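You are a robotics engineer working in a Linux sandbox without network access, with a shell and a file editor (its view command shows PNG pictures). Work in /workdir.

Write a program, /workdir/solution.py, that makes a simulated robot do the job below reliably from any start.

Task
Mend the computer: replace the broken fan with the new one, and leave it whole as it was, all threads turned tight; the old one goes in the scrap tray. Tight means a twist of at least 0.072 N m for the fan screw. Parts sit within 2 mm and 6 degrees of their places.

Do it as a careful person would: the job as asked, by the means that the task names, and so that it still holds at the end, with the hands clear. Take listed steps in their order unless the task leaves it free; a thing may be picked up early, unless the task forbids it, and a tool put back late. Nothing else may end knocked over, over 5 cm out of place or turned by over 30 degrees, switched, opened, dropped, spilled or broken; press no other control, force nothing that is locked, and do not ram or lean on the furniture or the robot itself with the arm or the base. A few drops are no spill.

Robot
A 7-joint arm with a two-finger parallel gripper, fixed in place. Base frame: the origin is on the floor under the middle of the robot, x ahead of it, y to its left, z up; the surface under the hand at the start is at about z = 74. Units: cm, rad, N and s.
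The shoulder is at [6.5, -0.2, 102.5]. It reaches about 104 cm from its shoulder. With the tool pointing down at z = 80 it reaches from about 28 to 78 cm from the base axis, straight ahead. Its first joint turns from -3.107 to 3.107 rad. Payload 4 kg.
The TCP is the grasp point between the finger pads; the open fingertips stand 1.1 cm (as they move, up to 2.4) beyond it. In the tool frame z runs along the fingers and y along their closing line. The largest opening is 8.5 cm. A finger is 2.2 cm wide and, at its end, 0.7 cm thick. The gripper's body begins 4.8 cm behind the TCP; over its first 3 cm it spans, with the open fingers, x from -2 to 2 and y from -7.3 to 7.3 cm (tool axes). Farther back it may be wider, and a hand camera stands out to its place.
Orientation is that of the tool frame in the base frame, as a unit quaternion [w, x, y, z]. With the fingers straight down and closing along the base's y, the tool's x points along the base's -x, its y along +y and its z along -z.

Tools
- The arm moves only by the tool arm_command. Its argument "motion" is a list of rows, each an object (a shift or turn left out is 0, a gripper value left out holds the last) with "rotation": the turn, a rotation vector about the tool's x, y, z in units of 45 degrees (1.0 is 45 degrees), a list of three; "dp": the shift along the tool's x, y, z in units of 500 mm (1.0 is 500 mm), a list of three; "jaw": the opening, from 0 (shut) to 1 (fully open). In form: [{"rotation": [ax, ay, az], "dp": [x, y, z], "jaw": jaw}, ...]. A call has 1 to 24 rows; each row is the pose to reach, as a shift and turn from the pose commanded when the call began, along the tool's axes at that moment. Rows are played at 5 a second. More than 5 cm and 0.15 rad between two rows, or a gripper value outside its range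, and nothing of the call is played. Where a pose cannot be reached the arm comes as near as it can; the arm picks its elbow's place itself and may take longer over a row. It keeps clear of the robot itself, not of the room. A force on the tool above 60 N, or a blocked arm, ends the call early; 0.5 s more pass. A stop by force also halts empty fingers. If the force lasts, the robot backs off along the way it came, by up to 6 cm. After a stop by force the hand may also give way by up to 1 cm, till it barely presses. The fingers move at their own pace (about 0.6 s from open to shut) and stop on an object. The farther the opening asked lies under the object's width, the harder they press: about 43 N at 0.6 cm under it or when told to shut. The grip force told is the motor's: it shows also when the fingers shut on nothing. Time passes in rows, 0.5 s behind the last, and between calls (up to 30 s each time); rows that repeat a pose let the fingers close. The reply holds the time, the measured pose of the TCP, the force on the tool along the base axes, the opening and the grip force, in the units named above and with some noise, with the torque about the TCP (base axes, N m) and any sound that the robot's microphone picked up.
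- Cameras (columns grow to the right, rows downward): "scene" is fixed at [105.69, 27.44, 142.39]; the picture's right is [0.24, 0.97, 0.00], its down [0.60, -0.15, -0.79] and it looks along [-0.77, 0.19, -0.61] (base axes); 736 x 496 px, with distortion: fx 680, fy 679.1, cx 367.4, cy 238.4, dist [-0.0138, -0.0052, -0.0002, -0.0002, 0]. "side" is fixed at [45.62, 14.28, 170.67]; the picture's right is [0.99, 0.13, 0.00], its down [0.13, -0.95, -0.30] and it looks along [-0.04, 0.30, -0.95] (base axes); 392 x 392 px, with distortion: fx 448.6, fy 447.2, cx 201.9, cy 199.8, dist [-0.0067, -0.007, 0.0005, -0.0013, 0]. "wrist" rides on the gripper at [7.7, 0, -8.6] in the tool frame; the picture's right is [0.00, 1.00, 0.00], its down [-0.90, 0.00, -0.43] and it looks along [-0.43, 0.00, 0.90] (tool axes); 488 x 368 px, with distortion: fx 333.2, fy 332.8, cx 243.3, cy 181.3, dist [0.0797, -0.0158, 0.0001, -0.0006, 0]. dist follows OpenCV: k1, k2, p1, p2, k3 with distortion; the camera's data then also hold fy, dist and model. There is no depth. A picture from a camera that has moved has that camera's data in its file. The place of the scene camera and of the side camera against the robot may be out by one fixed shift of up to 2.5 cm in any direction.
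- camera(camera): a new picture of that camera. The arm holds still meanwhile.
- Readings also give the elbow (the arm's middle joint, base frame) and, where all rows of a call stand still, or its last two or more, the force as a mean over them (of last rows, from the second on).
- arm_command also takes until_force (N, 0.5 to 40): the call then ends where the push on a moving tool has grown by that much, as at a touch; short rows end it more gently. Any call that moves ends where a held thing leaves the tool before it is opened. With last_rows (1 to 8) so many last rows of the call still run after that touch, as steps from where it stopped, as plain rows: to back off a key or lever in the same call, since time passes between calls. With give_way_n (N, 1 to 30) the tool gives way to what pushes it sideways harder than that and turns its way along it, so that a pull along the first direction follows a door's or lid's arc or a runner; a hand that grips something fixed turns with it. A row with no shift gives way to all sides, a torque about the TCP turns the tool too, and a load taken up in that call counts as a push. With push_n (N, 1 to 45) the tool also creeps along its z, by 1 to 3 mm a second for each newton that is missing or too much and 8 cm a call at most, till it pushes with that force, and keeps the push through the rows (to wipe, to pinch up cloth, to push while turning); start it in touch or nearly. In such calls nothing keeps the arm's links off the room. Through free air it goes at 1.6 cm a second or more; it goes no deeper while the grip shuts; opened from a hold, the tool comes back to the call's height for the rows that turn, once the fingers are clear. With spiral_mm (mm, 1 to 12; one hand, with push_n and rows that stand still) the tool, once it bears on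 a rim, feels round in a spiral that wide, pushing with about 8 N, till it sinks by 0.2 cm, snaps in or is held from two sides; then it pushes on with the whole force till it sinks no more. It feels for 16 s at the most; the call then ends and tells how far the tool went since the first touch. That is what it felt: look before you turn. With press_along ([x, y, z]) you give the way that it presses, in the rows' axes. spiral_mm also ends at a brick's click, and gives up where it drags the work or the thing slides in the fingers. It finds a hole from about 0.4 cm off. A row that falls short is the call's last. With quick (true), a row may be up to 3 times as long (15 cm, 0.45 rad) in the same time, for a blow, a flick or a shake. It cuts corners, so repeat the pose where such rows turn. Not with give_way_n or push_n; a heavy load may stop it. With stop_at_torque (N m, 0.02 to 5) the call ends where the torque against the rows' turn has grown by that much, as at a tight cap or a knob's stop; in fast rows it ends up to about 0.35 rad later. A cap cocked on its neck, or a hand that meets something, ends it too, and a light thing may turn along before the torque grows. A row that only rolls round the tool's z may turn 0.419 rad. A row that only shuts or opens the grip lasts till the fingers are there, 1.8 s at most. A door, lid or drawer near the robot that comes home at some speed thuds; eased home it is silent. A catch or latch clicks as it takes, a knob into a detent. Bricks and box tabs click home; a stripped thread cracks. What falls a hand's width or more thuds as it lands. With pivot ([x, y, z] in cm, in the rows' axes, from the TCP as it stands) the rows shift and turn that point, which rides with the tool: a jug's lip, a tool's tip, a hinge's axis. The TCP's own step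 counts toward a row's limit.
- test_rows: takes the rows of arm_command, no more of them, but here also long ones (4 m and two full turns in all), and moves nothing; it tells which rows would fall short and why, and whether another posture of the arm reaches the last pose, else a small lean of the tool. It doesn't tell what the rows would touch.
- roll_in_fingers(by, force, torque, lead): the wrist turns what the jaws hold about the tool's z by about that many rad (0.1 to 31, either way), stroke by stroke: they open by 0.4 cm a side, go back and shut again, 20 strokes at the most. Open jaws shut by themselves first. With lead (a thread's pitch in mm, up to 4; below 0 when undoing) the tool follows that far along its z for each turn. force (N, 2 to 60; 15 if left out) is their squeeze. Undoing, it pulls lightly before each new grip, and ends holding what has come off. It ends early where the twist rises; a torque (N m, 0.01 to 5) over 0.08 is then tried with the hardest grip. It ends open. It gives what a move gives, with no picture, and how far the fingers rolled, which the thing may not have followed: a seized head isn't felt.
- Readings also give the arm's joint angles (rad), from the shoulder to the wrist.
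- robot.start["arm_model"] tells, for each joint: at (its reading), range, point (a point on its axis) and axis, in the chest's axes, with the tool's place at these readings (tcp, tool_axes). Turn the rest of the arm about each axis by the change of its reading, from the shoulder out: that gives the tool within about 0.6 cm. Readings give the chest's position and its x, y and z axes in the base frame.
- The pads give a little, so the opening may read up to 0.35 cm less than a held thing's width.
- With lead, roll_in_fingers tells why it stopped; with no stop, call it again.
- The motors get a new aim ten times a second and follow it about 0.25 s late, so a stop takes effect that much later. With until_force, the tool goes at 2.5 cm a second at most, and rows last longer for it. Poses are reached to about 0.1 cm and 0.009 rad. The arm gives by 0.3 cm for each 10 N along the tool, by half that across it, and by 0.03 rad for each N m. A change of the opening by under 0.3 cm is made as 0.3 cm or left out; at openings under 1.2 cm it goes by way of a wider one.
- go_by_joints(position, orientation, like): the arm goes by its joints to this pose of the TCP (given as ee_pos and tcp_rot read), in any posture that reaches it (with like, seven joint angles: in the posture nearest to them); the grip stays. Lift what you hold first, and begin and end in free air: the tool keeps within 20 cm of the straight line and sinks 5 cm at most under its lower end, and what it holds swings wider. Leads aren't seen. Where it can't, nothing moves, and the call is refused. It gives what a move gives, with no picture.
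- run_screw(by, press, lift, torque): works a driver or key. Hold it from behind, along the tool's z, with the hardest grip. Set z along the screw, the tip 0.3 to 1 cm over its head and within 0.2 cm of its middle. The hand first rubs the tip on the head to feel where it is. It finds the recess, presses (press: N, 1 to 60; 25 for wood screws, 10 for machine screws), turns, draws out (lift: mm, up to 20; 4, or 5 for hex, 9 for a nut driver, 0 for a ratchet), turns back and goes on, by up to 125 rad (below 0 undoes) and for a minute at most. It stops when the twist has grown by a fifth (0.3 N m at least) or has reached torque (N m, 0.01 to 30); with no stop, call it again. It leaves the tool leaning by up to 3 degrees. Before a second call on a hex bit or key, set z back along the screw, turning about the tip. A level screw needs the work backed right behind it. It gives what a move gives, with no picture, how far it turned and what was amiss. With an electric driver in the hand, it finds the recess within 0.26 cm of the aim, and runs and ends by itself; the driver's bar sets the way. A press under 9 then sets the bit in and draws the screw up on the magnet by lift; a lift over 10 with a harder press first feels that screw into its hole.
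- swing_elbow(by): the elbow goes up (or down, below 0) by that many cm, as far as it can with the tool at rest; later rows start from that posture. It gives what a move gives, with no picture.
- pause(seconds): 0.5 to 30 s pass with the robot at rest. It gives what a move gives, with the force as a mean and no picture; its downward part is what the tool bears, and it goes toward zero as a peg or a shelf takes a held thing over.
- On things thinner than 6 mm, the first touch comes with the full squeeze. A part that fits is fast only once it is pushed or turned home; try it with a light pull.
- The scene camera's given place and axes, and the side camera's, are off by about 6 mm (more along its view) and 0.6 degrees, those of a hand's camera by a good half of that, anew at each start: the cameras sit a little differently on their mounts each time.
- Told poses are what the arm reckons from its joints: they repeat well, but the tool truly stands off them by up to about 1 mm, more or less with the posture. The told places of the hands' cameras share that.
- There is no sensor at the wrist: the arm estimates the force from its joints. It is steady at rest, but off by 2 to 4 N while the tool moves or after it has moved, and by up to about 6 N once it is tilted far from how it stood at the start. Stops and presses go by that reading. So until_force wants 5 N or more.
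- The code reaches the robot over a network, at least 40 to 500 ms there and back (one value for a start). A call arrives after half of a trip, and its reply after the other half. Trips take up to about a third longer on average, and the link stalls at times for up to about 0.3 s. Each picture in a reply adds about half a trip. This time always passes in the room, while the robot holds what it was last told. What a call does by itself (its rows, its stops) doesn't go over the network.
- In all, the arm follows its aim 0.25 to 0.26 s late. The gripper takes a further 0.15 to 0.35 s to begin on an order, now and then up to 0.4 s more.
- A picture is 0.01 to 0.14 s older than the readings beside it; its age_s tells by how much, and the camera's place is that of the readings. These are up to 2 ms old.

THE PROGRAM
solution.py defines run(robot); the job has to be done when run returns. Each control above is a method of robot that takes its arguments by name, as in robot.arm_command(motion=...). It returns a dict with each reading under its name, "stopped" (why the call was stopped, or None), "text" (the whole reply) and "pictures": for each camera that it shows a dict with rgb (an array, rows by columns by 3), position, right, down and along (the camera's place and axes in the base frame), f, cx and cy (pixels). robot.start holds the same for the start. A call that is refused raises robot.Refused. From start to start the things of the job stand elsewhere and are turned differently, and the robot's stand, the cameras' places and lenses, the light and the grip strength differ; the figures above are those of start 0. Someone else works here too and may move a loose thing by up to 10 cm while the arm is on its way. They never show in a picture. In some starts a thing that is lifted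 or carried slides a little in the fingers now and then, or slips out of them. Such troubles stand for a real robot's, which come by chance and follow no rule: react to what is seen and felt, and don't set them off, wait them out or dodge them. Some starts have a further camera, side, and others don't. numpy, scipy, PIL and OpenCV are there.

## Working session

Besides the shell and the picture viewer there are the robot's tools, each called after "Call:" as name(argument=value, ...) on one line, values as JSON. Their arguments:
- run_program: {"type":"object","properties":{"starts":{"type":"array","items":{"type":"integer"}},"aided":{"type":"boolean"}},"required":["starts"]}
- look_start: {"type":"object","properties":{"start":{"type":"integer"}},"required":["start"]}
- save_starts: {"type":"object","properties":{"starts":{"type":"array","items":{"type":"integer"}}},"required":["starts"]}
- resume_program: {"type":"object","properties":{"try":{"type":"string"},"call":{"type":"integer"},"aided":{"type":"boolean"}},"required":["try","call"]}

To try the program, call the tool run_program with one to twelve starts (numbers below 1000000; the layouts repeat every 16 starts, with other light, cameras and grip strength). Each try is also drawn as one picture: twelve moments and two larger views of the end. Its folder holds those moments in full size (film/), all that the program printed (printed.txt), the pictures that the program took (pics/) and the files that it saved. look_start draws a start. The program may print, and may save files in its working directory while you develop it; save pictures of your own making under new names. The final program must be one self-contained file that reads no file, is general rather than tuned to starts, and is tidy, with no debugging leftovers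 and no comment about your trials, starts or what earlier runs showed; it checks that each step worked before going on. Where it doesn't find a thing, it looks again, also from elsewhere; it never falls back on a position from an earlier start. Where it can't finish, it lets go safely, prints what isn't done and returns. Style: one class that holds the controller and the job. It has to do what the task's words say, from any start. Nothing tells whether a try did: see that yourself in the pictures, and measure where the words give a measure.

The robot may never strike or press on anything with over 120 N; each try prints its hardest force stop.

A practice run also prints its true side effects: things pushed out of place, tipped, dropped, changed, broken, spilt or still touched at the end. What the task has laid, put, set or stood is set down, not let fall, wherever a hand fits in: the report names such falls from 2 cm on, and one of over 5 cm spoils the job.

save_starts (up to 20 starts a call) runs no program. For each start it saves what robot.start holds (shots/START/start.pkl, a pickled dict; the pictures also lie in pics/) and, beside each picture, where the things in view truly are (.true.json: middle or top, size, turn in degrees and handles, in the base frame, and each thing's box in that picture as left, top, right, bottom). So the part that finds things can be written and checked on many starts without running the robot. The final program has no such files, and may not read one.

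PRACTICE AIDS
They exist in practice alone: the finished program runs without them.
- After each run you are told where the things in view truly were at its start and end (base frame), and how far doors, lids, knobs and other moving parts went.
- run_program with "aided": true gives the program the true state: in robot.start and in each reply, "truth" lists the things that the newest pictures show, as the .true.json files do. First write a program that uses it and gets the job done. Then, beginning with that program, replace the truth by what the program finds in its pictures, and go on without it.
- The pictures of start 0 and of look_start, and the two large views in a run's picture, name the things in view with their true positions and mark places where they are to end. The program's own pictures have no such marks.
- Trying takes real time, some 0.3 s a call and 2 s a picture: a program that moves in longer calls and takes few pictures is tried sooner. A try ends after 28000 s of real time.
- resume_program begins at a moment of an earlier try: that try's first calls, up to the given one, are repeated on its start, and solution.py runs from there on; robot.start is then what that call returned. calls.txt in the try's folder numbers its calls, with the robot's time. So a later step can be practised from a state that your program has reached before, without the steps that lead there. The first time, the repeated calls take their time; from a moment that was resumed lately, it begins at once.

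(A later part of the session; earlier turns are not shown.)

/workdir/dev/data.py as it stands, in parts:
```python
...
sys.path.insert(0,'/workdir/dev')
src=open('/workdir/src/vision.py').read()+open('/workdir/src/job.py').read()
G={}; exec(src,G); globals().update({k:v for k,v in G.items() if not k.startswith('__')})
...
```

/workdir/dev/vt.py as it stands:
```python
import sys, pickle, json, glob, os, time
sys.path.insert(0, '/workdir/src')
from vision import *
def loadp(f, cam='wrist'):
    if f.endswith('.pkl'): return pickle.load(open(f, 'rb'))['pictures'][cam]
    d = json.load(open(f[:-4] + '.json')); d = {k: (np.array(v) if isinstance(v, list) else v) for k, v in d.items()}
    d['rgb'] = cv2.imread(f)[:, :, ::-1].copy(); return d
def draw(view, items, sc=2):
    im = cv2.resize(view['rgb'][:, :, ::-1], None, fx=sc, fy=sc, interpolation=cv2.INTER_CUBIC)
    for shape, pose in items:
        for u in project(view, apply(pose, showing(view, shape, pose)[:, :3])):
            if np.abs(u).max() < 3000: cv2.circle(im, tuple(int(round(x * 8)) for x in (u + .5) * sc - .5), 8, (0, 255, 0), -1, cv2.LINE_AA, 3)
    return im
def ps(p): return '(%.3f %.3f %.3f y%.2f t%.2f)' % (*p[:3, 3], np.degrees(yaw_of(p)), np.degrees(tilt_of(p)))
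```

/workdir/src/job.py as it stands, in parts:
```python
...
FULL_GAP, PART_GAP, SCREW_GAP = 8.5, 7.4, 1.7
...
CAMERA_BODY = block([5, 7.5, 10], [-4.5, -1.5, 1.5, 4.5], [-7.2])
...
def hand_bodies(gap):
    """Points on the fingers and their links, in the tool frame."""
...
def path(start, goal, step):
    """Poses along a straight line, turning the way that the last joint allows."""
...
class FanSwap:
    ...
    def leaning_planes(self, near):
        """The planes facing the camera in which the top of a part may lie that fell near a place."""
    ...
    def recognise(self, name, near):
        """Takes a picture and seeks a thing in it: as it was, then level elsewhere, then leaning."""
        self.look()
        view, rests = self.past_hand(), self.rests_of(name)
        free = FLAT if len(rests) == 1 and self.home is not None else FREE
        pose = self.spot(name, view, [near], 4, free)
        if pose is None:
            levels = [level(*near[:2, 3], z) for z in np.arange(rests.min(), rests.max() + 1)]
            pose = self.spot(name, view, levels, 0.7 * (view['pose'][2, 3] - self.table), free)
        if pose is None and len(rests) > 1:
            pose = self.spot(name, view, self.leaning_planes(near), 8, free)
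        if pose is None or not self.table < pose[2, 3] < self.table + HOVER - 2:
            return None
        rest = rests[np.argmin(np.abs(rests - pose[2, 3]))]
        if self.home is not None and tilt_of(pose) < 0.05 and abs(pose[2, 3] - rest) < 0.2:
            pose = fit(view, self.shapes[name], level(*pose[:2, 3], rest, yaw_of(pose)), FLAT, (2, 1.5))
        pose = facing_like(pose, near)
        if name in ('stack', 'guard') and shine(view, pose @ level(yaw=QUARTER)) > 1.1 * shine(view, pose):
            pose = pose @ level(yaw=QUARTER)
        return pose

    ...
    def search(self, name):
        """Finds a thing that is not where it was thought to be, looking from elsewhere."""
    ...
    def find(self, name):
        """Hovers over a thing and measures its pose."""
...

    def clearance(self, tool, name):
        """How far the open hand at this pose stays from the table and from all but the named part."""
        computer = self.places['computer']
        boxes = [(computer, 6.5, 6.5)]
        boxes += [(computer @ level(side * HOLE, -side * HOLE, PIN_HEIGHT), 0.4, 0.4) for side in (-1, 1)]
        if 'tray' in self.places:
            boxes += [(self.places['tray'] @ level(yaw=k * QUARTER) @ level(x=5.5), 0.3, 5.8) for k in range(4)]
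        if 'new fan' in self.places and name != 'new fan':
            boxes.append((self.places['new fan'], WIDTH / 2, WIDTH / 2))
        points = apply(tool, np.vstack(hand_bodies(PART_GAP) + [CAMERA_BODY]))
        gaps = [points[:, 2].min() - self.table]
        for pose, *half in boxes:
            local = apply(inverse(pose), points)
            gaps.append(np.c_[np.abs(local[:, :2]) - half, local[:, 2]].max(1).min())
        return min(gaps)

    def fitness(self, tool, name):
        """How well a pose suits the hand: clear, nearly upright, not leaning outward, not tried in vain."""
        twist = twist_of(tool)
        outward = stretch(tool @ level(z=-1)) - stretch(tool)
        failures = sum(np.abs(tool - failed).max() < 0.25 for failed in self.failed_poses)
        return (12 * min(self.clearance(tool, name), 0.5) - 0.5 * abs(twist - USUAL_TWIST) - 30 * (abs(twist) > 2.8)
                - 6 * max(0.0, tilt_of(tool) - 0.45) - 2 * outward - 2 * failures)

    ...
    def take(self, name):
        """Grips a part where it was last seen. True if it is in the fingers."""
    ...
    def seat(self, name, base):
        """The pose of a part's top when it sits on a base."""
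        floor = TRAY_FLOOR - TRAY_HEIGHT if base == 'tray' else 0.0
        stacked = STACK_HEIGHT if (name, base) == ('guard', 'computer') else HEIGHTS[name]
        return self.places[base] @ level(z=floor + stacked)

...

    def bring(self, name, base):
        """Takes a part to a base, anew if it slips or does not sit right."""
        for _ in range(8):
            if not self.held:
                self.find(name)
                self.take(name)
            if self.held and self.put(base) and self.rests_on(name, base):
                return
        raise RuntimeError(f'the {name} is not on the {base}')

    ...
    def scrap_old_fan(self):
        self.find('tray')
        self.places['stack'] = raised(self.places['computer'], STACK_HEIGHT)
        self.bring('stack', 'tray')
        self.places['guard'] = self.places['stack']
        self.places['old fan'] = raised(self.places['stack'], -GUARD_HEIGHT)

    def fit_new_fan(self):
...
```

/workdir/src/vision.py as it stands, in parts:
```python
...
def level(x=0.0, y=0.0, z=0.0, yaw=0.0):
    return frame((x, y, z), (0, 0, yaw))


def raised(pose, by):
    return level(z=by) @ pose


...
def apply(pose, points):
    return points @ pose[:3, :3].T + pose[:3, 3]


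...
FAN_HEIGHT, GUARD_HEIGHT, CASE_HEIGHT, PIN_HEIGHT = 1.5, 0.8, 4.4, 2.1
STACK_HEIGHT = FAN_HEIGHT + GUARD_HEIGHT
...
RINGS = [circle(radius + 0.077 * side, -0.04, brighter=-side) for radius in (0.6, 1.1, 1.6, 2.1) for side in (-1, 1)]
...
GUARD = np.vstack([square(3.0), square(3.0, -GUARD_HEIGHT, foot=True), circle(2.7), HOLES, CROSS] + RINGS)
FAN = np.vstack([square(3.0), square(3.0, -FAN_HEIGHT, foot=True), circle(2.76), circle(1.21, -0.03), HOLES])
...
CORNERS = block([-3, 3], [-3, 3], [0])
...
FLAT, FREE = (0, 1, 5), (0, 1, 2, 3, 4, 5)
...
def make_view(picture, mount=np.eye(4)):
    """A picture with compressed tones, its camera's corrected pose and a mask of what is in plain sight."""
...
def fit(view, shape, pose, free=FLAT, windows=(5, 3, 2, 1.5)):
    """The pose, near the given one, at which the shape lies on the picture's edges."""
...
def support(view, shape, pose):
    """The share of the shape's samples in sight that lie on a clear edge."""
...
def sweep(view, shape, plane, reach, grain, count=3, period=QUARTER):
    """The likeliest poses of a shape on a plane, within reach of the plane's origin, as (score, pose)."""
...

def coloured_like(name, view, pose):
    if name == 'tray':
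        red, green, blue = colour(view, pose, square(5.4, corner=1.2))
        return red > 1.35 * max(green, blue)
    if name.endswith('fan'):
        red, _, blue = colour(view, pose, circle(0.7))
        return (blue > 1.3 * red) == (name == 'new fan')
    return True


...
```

```bash
cd /workdir && awk '$1>=365 || /PIC|INJ/' runs/040_start59/log.txt | sed -n '/find(tray)/,$p' | sed -E 's/ +/ /g' | grep -v -E 'travel|^ ?[0-9.]+ (\} )?find' | cut -c1-215 | head -75
```

```text
 408.7 move((42.58 50.33 85.62 y144.0 t0.0), (42.58 50.33 87.02 y144.0 t0.0), step=1.200) -> True p[42.58, 50.31, 86.88] e[-0. -0.02 -0.14] F[0.5, -0.9, 0.6] gap1.75/0 
 414.9 move((23.86 56.16 87.02 y156.3 t0.0), step=2.500) -> True p[23.95, 56.17, 86.95] e[ 0.09 0.01 -0.07] F[-0.9, -0.2, 0.4] gap1.75/0 
 417.1 grip(7.400) -> None p[23.95, 56.17, 86.93] e[ 0.09 0.01 -0.09] F[-0.9, -0.1, 0.3] gap7.41/0 
 PIC wrist new[26.5, 38.2, 74.7] y108.0 t0; guard[40.1, 47.9, 80.3] y0.0 t0; screw[37.7, 45.4, 79.9] y165.0 t0; screw[42.5, 50.3, 79.9] y165.0 t0; bro[40.1, 47.9, 79.1] y0.0 t0; compu[40.1, 47.8, 77.2] y0.0 t0;
 417.1 spot(tray, view, [1:(23.86 56.16 76.22 y66.3 t0.0)], 4, n3) -> (24.22 56.52 76.22 y65.9 t0.0) sup 0.75
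 417.1 recognise(tray, (23.86 56.16 76.22 y66.3 t0.0)) -> (24.22 56.52 76.22 y65.9 t0.0)
 417.1 bring(stack, tray) {
 423.1 move((40.15 47.86 87.02 y90.4 t0.0), step=2.500) -> True p[40.12, 47.97, 86.95] e[-0.03 0.11 -0.07] F[-0.4, -1.1, 1.9] gap7.41/0 
 PIC wrist new[26.5, 38.2, 74.7] y108.0 t0; guard[40.1, 47.9, 80.3] y0.0 t0; screw[37.7, 45.4, 79.9] y165.0 t0; screw[42.5, 50.3, 79.9] y165.0 t0; bro[40.1, 47.9, 79.1] y0.0 t0; compu[40.1, 47.8, 77.2] y0.0 t0;
 423.1 spot(stack, view, [1:(40.15 47.86 80.72 y0.4 t0.0)], 4, n6) -> (40.15 47.92 80.76 y0.3 t0.1) sup 0.90
 423.1 recognise(stack, (40.15 47.86 80.72 y0.4 t0.0)) -> (40.15 47.93 80.72 y0.2 t0.0)
 423.1 take(stack) {
 423.1 grasp_of(stack, (40.15 47.93 80.72 y0.2 t0.0)) -> (40.15 47.93 80.51 y90.2 t0.0)
 425.9 move((40.15 47.93 84.01 y90.2 t0.0), gap=7.400) -> True p[40.12, 47.95, 83.9] e[-0.03 0.02 -0.11] F[-0.2, -1.4, 1.5] gap7.41/0 
 PIC wrist new[26.5, 38.2, 74.7] y108.0 t0; guard[40.1, 47.9, 80.3] y0.0 t0; screw[37.7, 45.4, 79.9] y165.0 t0; screw[42.5, 50.3, 79.9] y165.0 t0; bro[40.1, 47.9, 79.1] y0.0 t0; compu[40.1, 47.8, 77.2] y0.0 t0;
 425.9 spot(stack, view, [1:(40.15 47.93 80.72 y0.2 t0.0)], 0.300, n6) -> (40.13 47.92 80.76 y0.3 t0.2) sup 0.85
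 429.6 move((40.15 47.93 80.51 y90.2 t0.0), step=0.400, until_force=8) -> True p[40.08, 47.94, 80.44] e[-0.07 0.01 -0.07] F[-0.1, 0.4, 2.7] gap7.41/0 
 431.7 grip(0) -> None p[40.13, 47.97, 80.5] e[-0.02 0.04 -0.01] F[0.4, 0.2, 4.3] gap6.00/29 
 431.7 } take -> True
 431.7 put(tray) {
 431.7 lift(84.123) {
 433.6 move((40.15 47.93 81.71 y90.2 t0.0), step=0.300) -> True p[40.11, 48.0, 81.62] e[-0.04 0.07 -0.09] F[0.7, -1.1, -0.5] gap6.00/28 
 PIC wrist new[26.5, 38.2, 74.7] y108.0 t0; guard[40.0, 47.9, 81.4] y0.0 t0; screw[37.7, 45.4, 80.7] y165.0 t0; screw[42.5, 50.4, 80.7] y166.0 t0; bro[40.1, 47.9, 80.3] y0.0 t0; compu[40.1, 47.8, 77.2] y0.0 t0;
 433.6 spot(computer, view, [2:(40.15 47.86 78.42 y0.4 t0.0)], 1, n6) -> (40.12 47.88 78.40 y0.3 t0.9) sup 0.98
 439.2 move((40.15 47.93 82.91 y90.2 t0.0), (40.15 47.93 83.91 y90.2 t0.0), (40.15 47.93 83.91 y90.2 t0.0), step=0.800) -> True p[40.11, 48.02, 83.89] e[-0.04 0.09 -0.02] F[0.8, -0.4, -0.8] gap6.00/29 
 439.2 } lift -> True
 442.9 move((24.22 56.52 83.91 y155.9 t0.0), step=2.000) -> True p[24.3, 56.52, 83.82] e[ 0.08 -0. -0.09] F[-1.1, -1.4, 1.3] gap6.00/29 
 PIC wrist new[26.5, 38.2, 74.7] y108.0 t0; guard[24.3, 56.5, 82.4] y66.0 t5; screw[25.6, 53.3, 81.8] y-130.0 t5; screw[23.2, 59.8, 81.5] y-132.0 t5; bro[31.4, 49.1, 76.8] y0.0 t52; compu[40.1, 47.8, 77.2] y0.0 t0;
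 442.9 spot(stack, view, [4:(24.30 56.52 84.04 y65.6 t0.2)], 1.500, n6) -> (24.38 56.55 82.84 y65.6 t4.6) sup 0.63
 442.9 spot(tray, view, [1:(24.22 56.52 76.22 y65.9 t0.0)], 12) -> (24.09 56.59 76.22 y65.3 t0.0) sup 0.84
 447.8 move((24.02 56.55 80.20 y155.6 t4.6), step=0.800) -> True p[24.03, 56.58, 80.12] e[ 0.01 0.03 -0.08] F[1.5, 0.2, 1.2] gap6.00/28 
 453.5 move((24.02 56.55 76.90 y155.6 t4.6), step=0.140, until_force=6) -> True p[24.11, 56.53, 76.8] e[ 0.09 -0.02 -0.1 ] F[0.1, 0.6, 2.2] gap6.00/29 
 454.5 move((24.02 56.55 76.80 y155.6 t4.6)) -> True p[24.1, 56.55, 76.72] e[ 0.08 -0. -0.08] F[0.4, -1.1, 1.0] gap6.00/28 
 PIC wrist new[26.5, 38.2, 74.7] y108.0 t0; guard[24.0, 56.5, 75.2] y66.0 t0; screw[25.2, 53.4, 75.9] y-130.0 t0; screw[22.7, 59.9, 76.0] y-132.0 t0; bro[31.4, 49.1, 76.8] y0.0 t52; compu[40.1, 47.8, 77.2] y0.0 t0;
 454.5 spot(stack, view, [4:(24.10 56.59 75.73 y65.7 t0.3)], 1.500, n6) -> (24.13 56.59 75.73 y65.6 t0.4) sup 0.78
 458.9 grip(7.400) -> None p[24.1, 56.55, 76.73] e[ 0.08 -0. -0.07] F[0.4, -1.0, 1.0] gap7.41/0 
 458.9 } put -> True
 458.9 rests_on(stack, tray) {
 461.8 move((24.21 56.53 79.29 y155.6 t4.6), (24.21 56.53 87.02 y155.6 t4.6), step=1.200) -> True p[24.3, 56.51, 86.97] e[ 0.09 -0.02 -0.05] F[0.2, 0.1, 0.8] gap7.41/0 
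 464.0 move((24.13 56.59 87.02 y155.6 t0.0), step=2.500) -> True p[24.24, 56.52, 86.93] e[ 0.11 -0.07 -0.09] F[-1.0, -1.2, 1.2] gap7.41/0 
 PIC wrist new[26.5, 38.2, 74.7] y108.0 t0; guard[24.0, 56.6, 74.8] y66.0 t0; screw[25.2, 53.4, 75.9] y-130.0 t0; screw[22.8, 59.9, 75.9] y-132.0 t0; bro[31.4, 49.1, 76.8] y0.0 t52; compu[40.1, 47.8, 77.2] y0.0 t0;
 464.0 spot(stack, view, [1:(24.13 56.59 75.73 y65.6 t0.4)], 4, n6) -> (24.08 56.61 75.22 y65.6 t0.4) sup 0.94
 464.0 recognise(stack, (24.13 56.59 75.73 y65.6 t0.4)) -> (24.08 56.61 75.22 y65.6 t0.4)
 464.0 spot(tray, view, [1:(24.09 56.59 76.22 y65.3 t0.0)], 2) -> (23.96 56.66 76.22 y65.4 t0.0) sup 0.98
 464.0 } rests_on -> False
 467.6 move((24.08 56.61 87.02 y155.6 t0.0), step=2.500) -> True p[24.19, 56.62, 87.02] e[ 0.11 0.01 -0. ] F[-0.8, -0.9, 0.0] gap7.41/0 
 PIC wrist new[26.5, 38.2, 74.7] y108.0 t0; guard[24.0, 56.6, 74.8] y66.0 t0; screw[25.2, 53.4, 75.9] y-130.0 t0; screw[22.8, 59.9, 75.9] y-132.0 t0; bro[31.4, 49.1, 76.8] y0.0 t52; compu[40.1, 47.8, 77.2] y0.0 t0;
 467.6 spot(stack, view, [1:(24.08 56.61 75.22 y65.6 t0.4)], 4, n6) -> (24.08 56.61 75.23 y65.7 t0.3) sup 0.94
 467.6 recognise(stack, (24.08 56.61 75.22 y65.6 t0.4)) -> (24.08 56.61 75.23 y65.7 t0.3)
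 467.6 take(stack) {
 467.6 grasp_of(stack, (24.08 56.61 75.23 y65.7 t0.3)) -> (24.08 56.61 75.36 y155.7 t0.3)
 470.9 move((24.09 56.61 78.86 y155.7 t0.3), gap=7.400) -> True p[24.13, 56.63, 78.76] e[ 0.04 0.02 -0.1 ] F[0.5, -1.4, 3.0] gap7.41/0 
 PIC wrist new[26.5, 38.2, 74.7] y108.0 t0; guard[24.0, 56.6, 74.8] y66.0 t0; screw[25.2, 53.4, 75.9] y-130.0 t0; screw[22.8, 59.9, 75.9] y-132.0 t0; bro[31.4, 49.1, 76.8] y0.0 t52; compu[40.1, 47.8, 77.2] y0.0 t0;
 470.9 spot(stack, view, [1:(24.08 56.61 75.23 y65.7 t0.3)], 0.300, n6) -> (24.10 56.64 75.29 y65.6 t0.3) sup 0.88
 474.9 move((24.08 56.61 75.36 y155.7 t0.3), step=0.400, until_force=8) -> False p[24.19, 56.65, 75.92] e[0. 0. 0.] F[0.2, -0.5, 3.5] gap7.41/0 stopped in row 9: the force on the tool changed by 
 474.9 } take -> False
 478.1 move((24.20 56.65 78.42 y155.6 t0.2), (24.20 56.65 87.02 y155.6 t0.2), step=1.200) -> True p[24.14, 56.59, 86.94] e[-0.06 -0.06 -0.08] F[1.1, 0.0, 0.0] gap7.49/0 
 480.3 move((24.08 56.61 87.02 y155.7 t0.0), step=2.500) -> True p[24.03, 56.6, 86.96] e[-0.05 -0.01 -0.06] F[2.1, -0.6, 1.4] gap7.49/0 
 PIC wrist new[26.5, 38.2, 74.7] y108.0 t0; guard[24.0, 56.6, 74.8] y66.0 t0; screw[25.3, 53.5, 75.9] y-131.0 t0; screw[22.8, 60.0, 75.9] y-132.0 t0; bro[31.4, 49.1, 76.8] y0.0 t52; compu[40.1, 47.8, 77.2] y0.0 t0;
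 480.3 spot(stack, view, [1:(24.08 56.61 75.23 y65.7 t0.3)], 4, n6) -> (24.10 56.70 75.23 y65.5 t0.5) sup 0.96
 480.3 recognise(stack, (24.08 56.61 75.23 y65.7 t0.3)) -> (24.10 56.70 75.23 y65.5 t0.5)
 480.3 take(stack) {
 480.3 grasp_of(stack, (24.10 56.70 75.23 y65.5 t0.5)) -> (24.10 56.70 75.36 y-114.5 t0.5)
 486.7 move((24.13 56.69 87.02 y-114.5 t0.5), step=2.500) -> True p[24.15, 56.67, 86.95] e[ 0.02 -0.02 -0.07] F[0.1, -0.8, 1.7] gap7.49/0 
 488.6 move((24.13 56.69 78.86 y-114.5 t0.5), gap=7.400) -> True p[24.04, 56.64, 78.76] e[-0.09 -0.05 -0.1 ] F[-0.6, 1.0, 1.6] gap7.49/0 
 PIC wrist new[26.5, 38.2, 74.7] y108.0 t0; guard[24.0, 56.6, 74.8] y66.0 t0; screw[25.3, 53.5, 75.9] y-131.0 t0; screw[22.8, 60.0, 75.9] y-132.0 t0; bro[31.4, 49.1, 76.8] y0.0 t52; compu[40.1, 47.8, 77.2] y0.0 t0;
 488.6 spot(stack, view, [1:(24.10 56.70 75.23 y65.5 t0.5)], 0.300, n6) -> (24.14 56.73 75.31 y65.5 t0.4) sup 0.92
 492.9 move((24.10 56.70 75.36 y-114.5 t0.5), step=0.400, until_force=8) -> False p[24.14, 56.68, 75.87] e[0. 0. 0.] F[-0.6, 0.3, 3.9] gap7.49/0 stopped in row 9: the force on the tool changed by 
 492.9 } take -> False
 496.0 move((24.15 56.68 78.37 y-114.7 t0.2), (24.15 56.68 87.02 y-114.7 t0.2), step=1.200) -> True p[24.2, 56.62, 87.0] e[ 0.05 -0.06 -0.02] F[-1.0, -0.7, 1.2] gap7.49/0 
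 500.8 move((24.10 56.70 87.02 y155.5 t0.0), step=2.500) -> True p[24.09, 56.63, 86.96] e[-0.01 -0.07 -0.06] F[0.1, -0.2, 0.6] gap7.49/0 
 PIC wrist new[26.5, 38.2, 74.7] y108.0 t0; guard[24.1, 56.7, 74.8] y66.0 t0; screw[25.3, 53.6, 75.9] y-131.0 t0; screw[22.8, 60.0, 75.9] y-132.0 t0; bro[31.4, 49.1, 76.8] y0.0 t52; compu[40.1, 47.8, 77.2] y0.0 t0;
 500.8 spot(stack, view, [1:(24.10 56.70 75.23 y65.5 t0.5)], 4, n6) -> (24.17 56.74 75.23 y65.5 t0.3) sup 0.95
 500.8 recognise(stack, (24.10 56.70 75.23 y65.5 t0.5)) -> (24.17 56.74 75.23 y65.5 t0.3)
 500.8 take(stack) {
```

View /workdir/runs/040_start59/film.png

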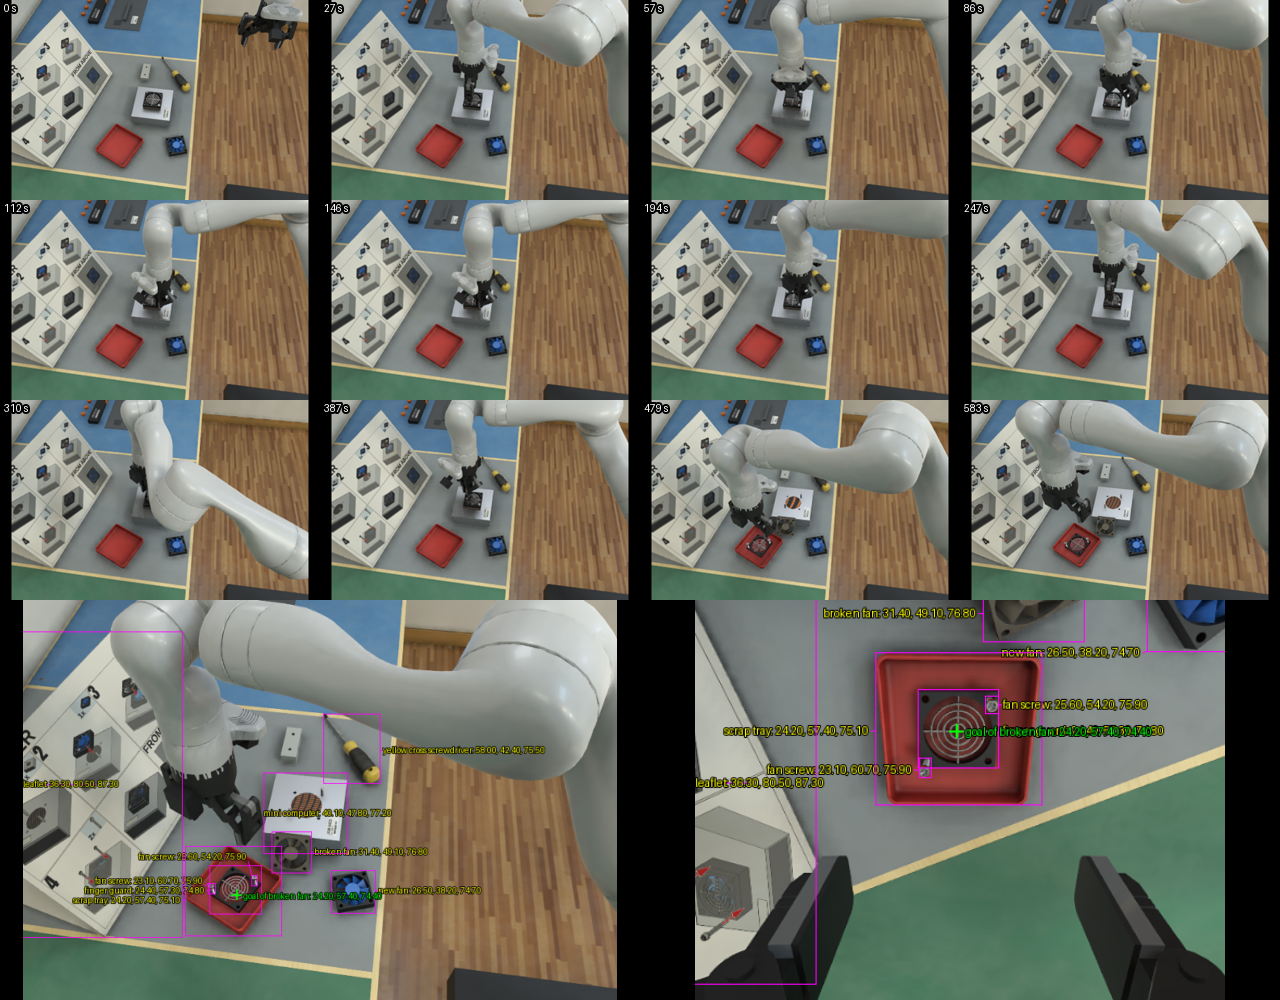

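```bash
cd /workdir && sed -n '/INJECT/,$p' runs/040_start58/log.txt | grep -E 'PIC|recognise|travel' | sed -E 's/ +/ /g; s/ p\[.*//' | cut -c1-200 | head -16; python - <<'EOF'
import cv2,glob,numpy as np
fs=sorted(glob.glob('/workdir/runs/040_start58/pics/*wrist.png'))[-14:]
ims=[cv2.resize(cv2.imread(f),None,fx=.65,fy=.65,interpolation=cv2.INTER_AREA) for f in fs[:12]]
cv2.imwrite('/workdir/dev/out.png',np.vstack([np.hstack(ims[i:i+4]) for i in (0,4,8)])); print([f[-13:-10] for f in fs])
EOF
```

```text
 391.1 travel((36.48 41.84 87.00 y93.0 t0.0)) -> True
 PIC wrist new[30.4, 29.8, 74.7] y25.0 t0; guard[32.1, 42.5, 76.9] y-178.0 t116; screw[33.7, 40.1, 74.9] y47.0 t107; screw[31.0, 45.0, 79.0] y-36.0 t116; bro[33.2, 42.6, 77.2] y179.0 t116; compu[44.9,
 391.1 recognise(stack, (36.48 41.84 84.06 y3.0 t0.1)) -> None
 431.4 travel((36.48 41.84 87.00 y3.0 t0.0)) -> True
 PIC wrist new[30.4, 29.8, 74.7] y25.0 t0; guard[32.1, 42.5, 76.9] y-178.0 t116; screw[33.7, 40.1, 74.9] y47.0 t107; screw[31.0, 45.0, 79.0] y-36.0 t116; bro[33.2, 42.6, 77.2] y179.0 t116; compu[44.9,
 431.4 recognise(stack, (36.48 41.84 84.06 y3.0 t0.1)) -> None
 466.9 travel((36.48 41.84 87.00 y-87.0 t0.0)) -> True
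 PIC wrist new[30.4, 29.8, 74.7] y25.0 t0; guard[32.1, 42.5, 76.9] y-178.0 t116; screw[33.7, 40.1, 74.9] y47.0 t107; screw[31.0, 45.0, 79.0] y-36.0 t116; bro[33.2, 42.6, 77.2] y179.0 t116; compu[44.9,
 466.9 recognise(stack, (36.48 41.84 84.06 y3.0 t0.1)) -> None
 503.7 travel((38.94 34.23 104.00 y100.0 t0.0)) -> True
 PIC wrist new[30.4, 29.8, 74.7] y25.0 t0; guard[32.1, 42.5, 76.9] y-178.0 t116; screw[31.0, 45.0, 79.0] y-36.0 t116; bro[33.2, 42.6, 77.2] y179.0 t116; compu[44.9, 37.7, 77.2] y0.0 t0;
 503.7 recognise(stack, (36.48 41.84 76.30 y3.0 t0.1)) -> None
 PIC scene new[30.4, 29.8, 74.7] y25.0 t0; guard[32.1, 42.5, 76.9] y-178.0 t116; screw[31.0, 45.0, 79.0] y-36.0 t116; bro[33.2, 42.6, 77.2] y179.0 t116; compu[44.9, 37.7, 77.2] y0.0 t0;
 521.6 travel((33.38 22.31 104.00 y93.1 t0.0)) -> True
 PIC wrist new[30.4, 29.8, 74.7] y25.0 t0; guard[32.1, 42.5, 76.9] y-178.0 t116; screw[33.7, 40.1, 74.9] y47.0 t107; screw[31.0, 45.0, 79.0] y-36.0 t116; bro[33.2, 42.6, 77.2] y179.0 t116; compu[44.9,
 521.6 recognise(stack, (31.49 30.09 76.30 y24.5 t0.0)) -> None
['206', '209', '214', '217', '222', '226', '229', '234', '237', '240', '244', '247', '251', '255']
```

View /workdir/dev/out.png

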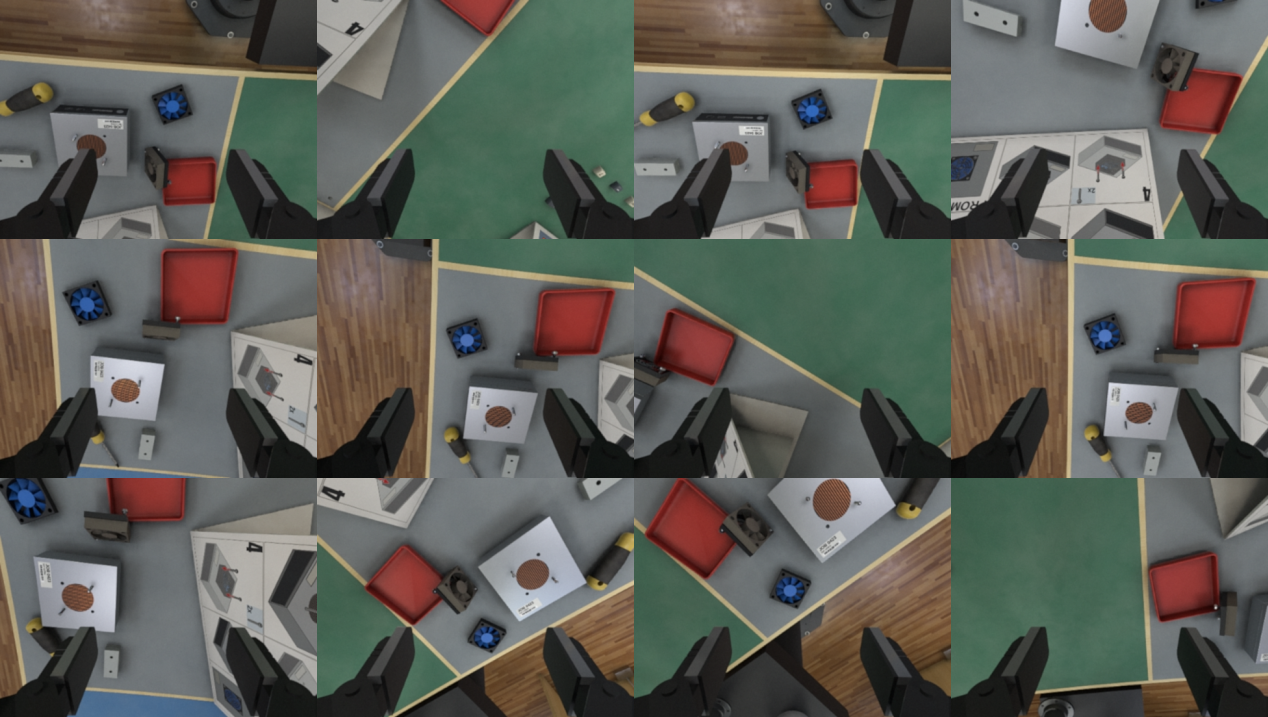

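```bash
cd /workdir && python - <<'EOF'
s=open('src/job.py').read()
def rep(a,b):
    global s
    assert s.count(a)==1,(a,s.count(a))
    s=s.replace(a,b)
rep('''    def clearance(self, tool, name):
        """How far the open hand at this pose stays from the table and from all but the named part."""''',
'''    def clearance(self, points, name):
        """How far these points stay from the table and from what stands on it, but for the named part."""''')
rep('''        points = apply(tool, np.vstack(hand_bodies(PART_GAP) + [CAMERA_BODY]))
''','')
rep('''        return (12 * min(self.clearance(tool, name), 0.5) - 0.5''','''        room = self.clearance(apply(tool, np.vstack(hand_bodies(PART_GAP) + [CAMERA_BODY])), name)
        return (12 * min(room, 0.5) - 0.5''')
rep('''    def bring(self, name, base):
        """Takes a part to a base, anew if it slips or does not sit right."""
        for _ in range(8):
            if not self.held:
                self.find(name)
                self.take(name)
''','''    def parted(self):
        """True if the guard lies too low for the old fan to be under it."""
        return self.clearance(apply(self.places['stack'], CORNERS - [0, 0, STACK_HEIGHT]), 'stack') < -0.6

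    def bring(self, name, base):
        """Takes a part to a base, anew if it slips or does not sit right. A stack that has parted is left."""
        for _ in range(8):
            if not self.held:
                self.find(name)
                if name == 'stack' and self.parted():
                    return
                self.take(name)
''')
rep('''        self.find('tray')
        self.places['stack'] = raised(self.places['computer'], STACK_HEIGHT)
        self.bring('stack', 'tray')
        self.places['guard'] = self.places['stack']
        self.places['old fan'] = raised(self.places['stack'], -GUARD_HEIGHT)
''','''        """Takes old fan and guard to the tray as one stack, which is built up again if it parts on the way."""
        for _ in range(3):
            tray = self.find('tray')
            self.places['stack'] = self.seat('stack', 'computer')
            self.bring('stack', 'tray')
            self.places['guard'] = self.places['stack']
            if not self.parted():
                self.places['old fan'] = raised(self.places['guard'], -GUARD_HEIGHT)
                return
            halfway = (tray[:2, 3] + self.places['computer'][:2, 3]) / 2
            self.places['old fan'] = level(*halfway, self.table + FAN_HEIGHT)
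            self.bring('old fan', 'computer')
            self.bring('guard', 'computer')
        raise RuntimeError('the old fan keeps falling out')
''')
rep("self.leaning_planes(near), 8, free)","self.leaning_planes(near), 10, free)")
s=s.replace('coloured_like','looks_like')
open('src/job.py','w').write(s)
s=open('src/vision.py').read()
rep('''def coloured_like(name, view, pose):
''','''def looks_like(name, view, pose):
    """Tells things of like outline apart: the tray is red, the new fan's hub blue, and no fan has rings."""
''')
rep('''        return (blue > 1.3 * red) == (name == 'new fan')''','''        return (blue > 1.3 * red) == (name == 'new fan') and support(view, np.vstack(RINGS), pose) < 0.6''')
open('src/vision.py','w').write(s)
EOF
cat > dev/t13.py <<'EOF'
import sys,re; sys.path.insert(0,'/workdir/dev')
from vt import *
R=np.vstack(RINGS); res={}
for d in sorted(glob.glob('/workdir/runs/0[34][0589]*'))[-32:]:
    if not os.path.exists(d+'/log.txt'): continue
    files=[f for f in sorted(glob.glob(d+'/pics/*_wrist.png')) if not f.endswith('000_wrist.png')]; k=-1
    for l in open(d+'/log.txt'):
        if 'PIC wrist' in l: k+=1
        m=re.search(r'spot\((guard|stack|new fan|old fan), view, .*-> \((\S+) (\S+) (\S+) y(\S+) t(\S+)\) sup (\S+)',l)
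        if m and float(m[6])<2:
            v=make_view(loadp(files[k])); x=[float(a) for a in m.groups()[1:]]
            sh=FAN if 'fan' in m[1] else GUARD
            p=level(*x[:3],np.radians(x[3])); p=max(sweep(v,sh,p,1.0,0.09),key=lambda s:s[0])[1]; p=fit(v,sh,p,FREE)
            if support(v,sh,p)<0.6: continue
            q=fit(v,FAN,p,FREE)
            res.setdefault(m[1],[]).append((support(v,FAN,q),support(v,R,q)))
for n,r in res.items(): print(n,len(r),np.round(np.percentile(r,[0,5,50,95,100],axis=0).T,2).tolist())
EOF
python dev/t13.py; grep -n ' 442.9 s' runs/040_start59/calls.txt
```

```text
stack 207 [[0.51, 0.55, 0.6, 0.65, 0.72], [0.36, 0.5, 0.78, 0.92, 0.99]]
new fan 181 [[0.76, 0.88, 0.95, 0.99, 1.0], [0.05, 0.09, 0.15, 0.2, 0.23]]
guard 199 [[0.5, 0.55, 0.61, 0.69, 0.72], [0.39, 0.5, 0.75, 0.89, 0.99]]
old fan 27 [[0.91, 0.94, 1.0, 1.0, 1.0], [0.11, 0.13, 0.17, 0.2, 0.2]]
142:142 442.9 s arm_command
```

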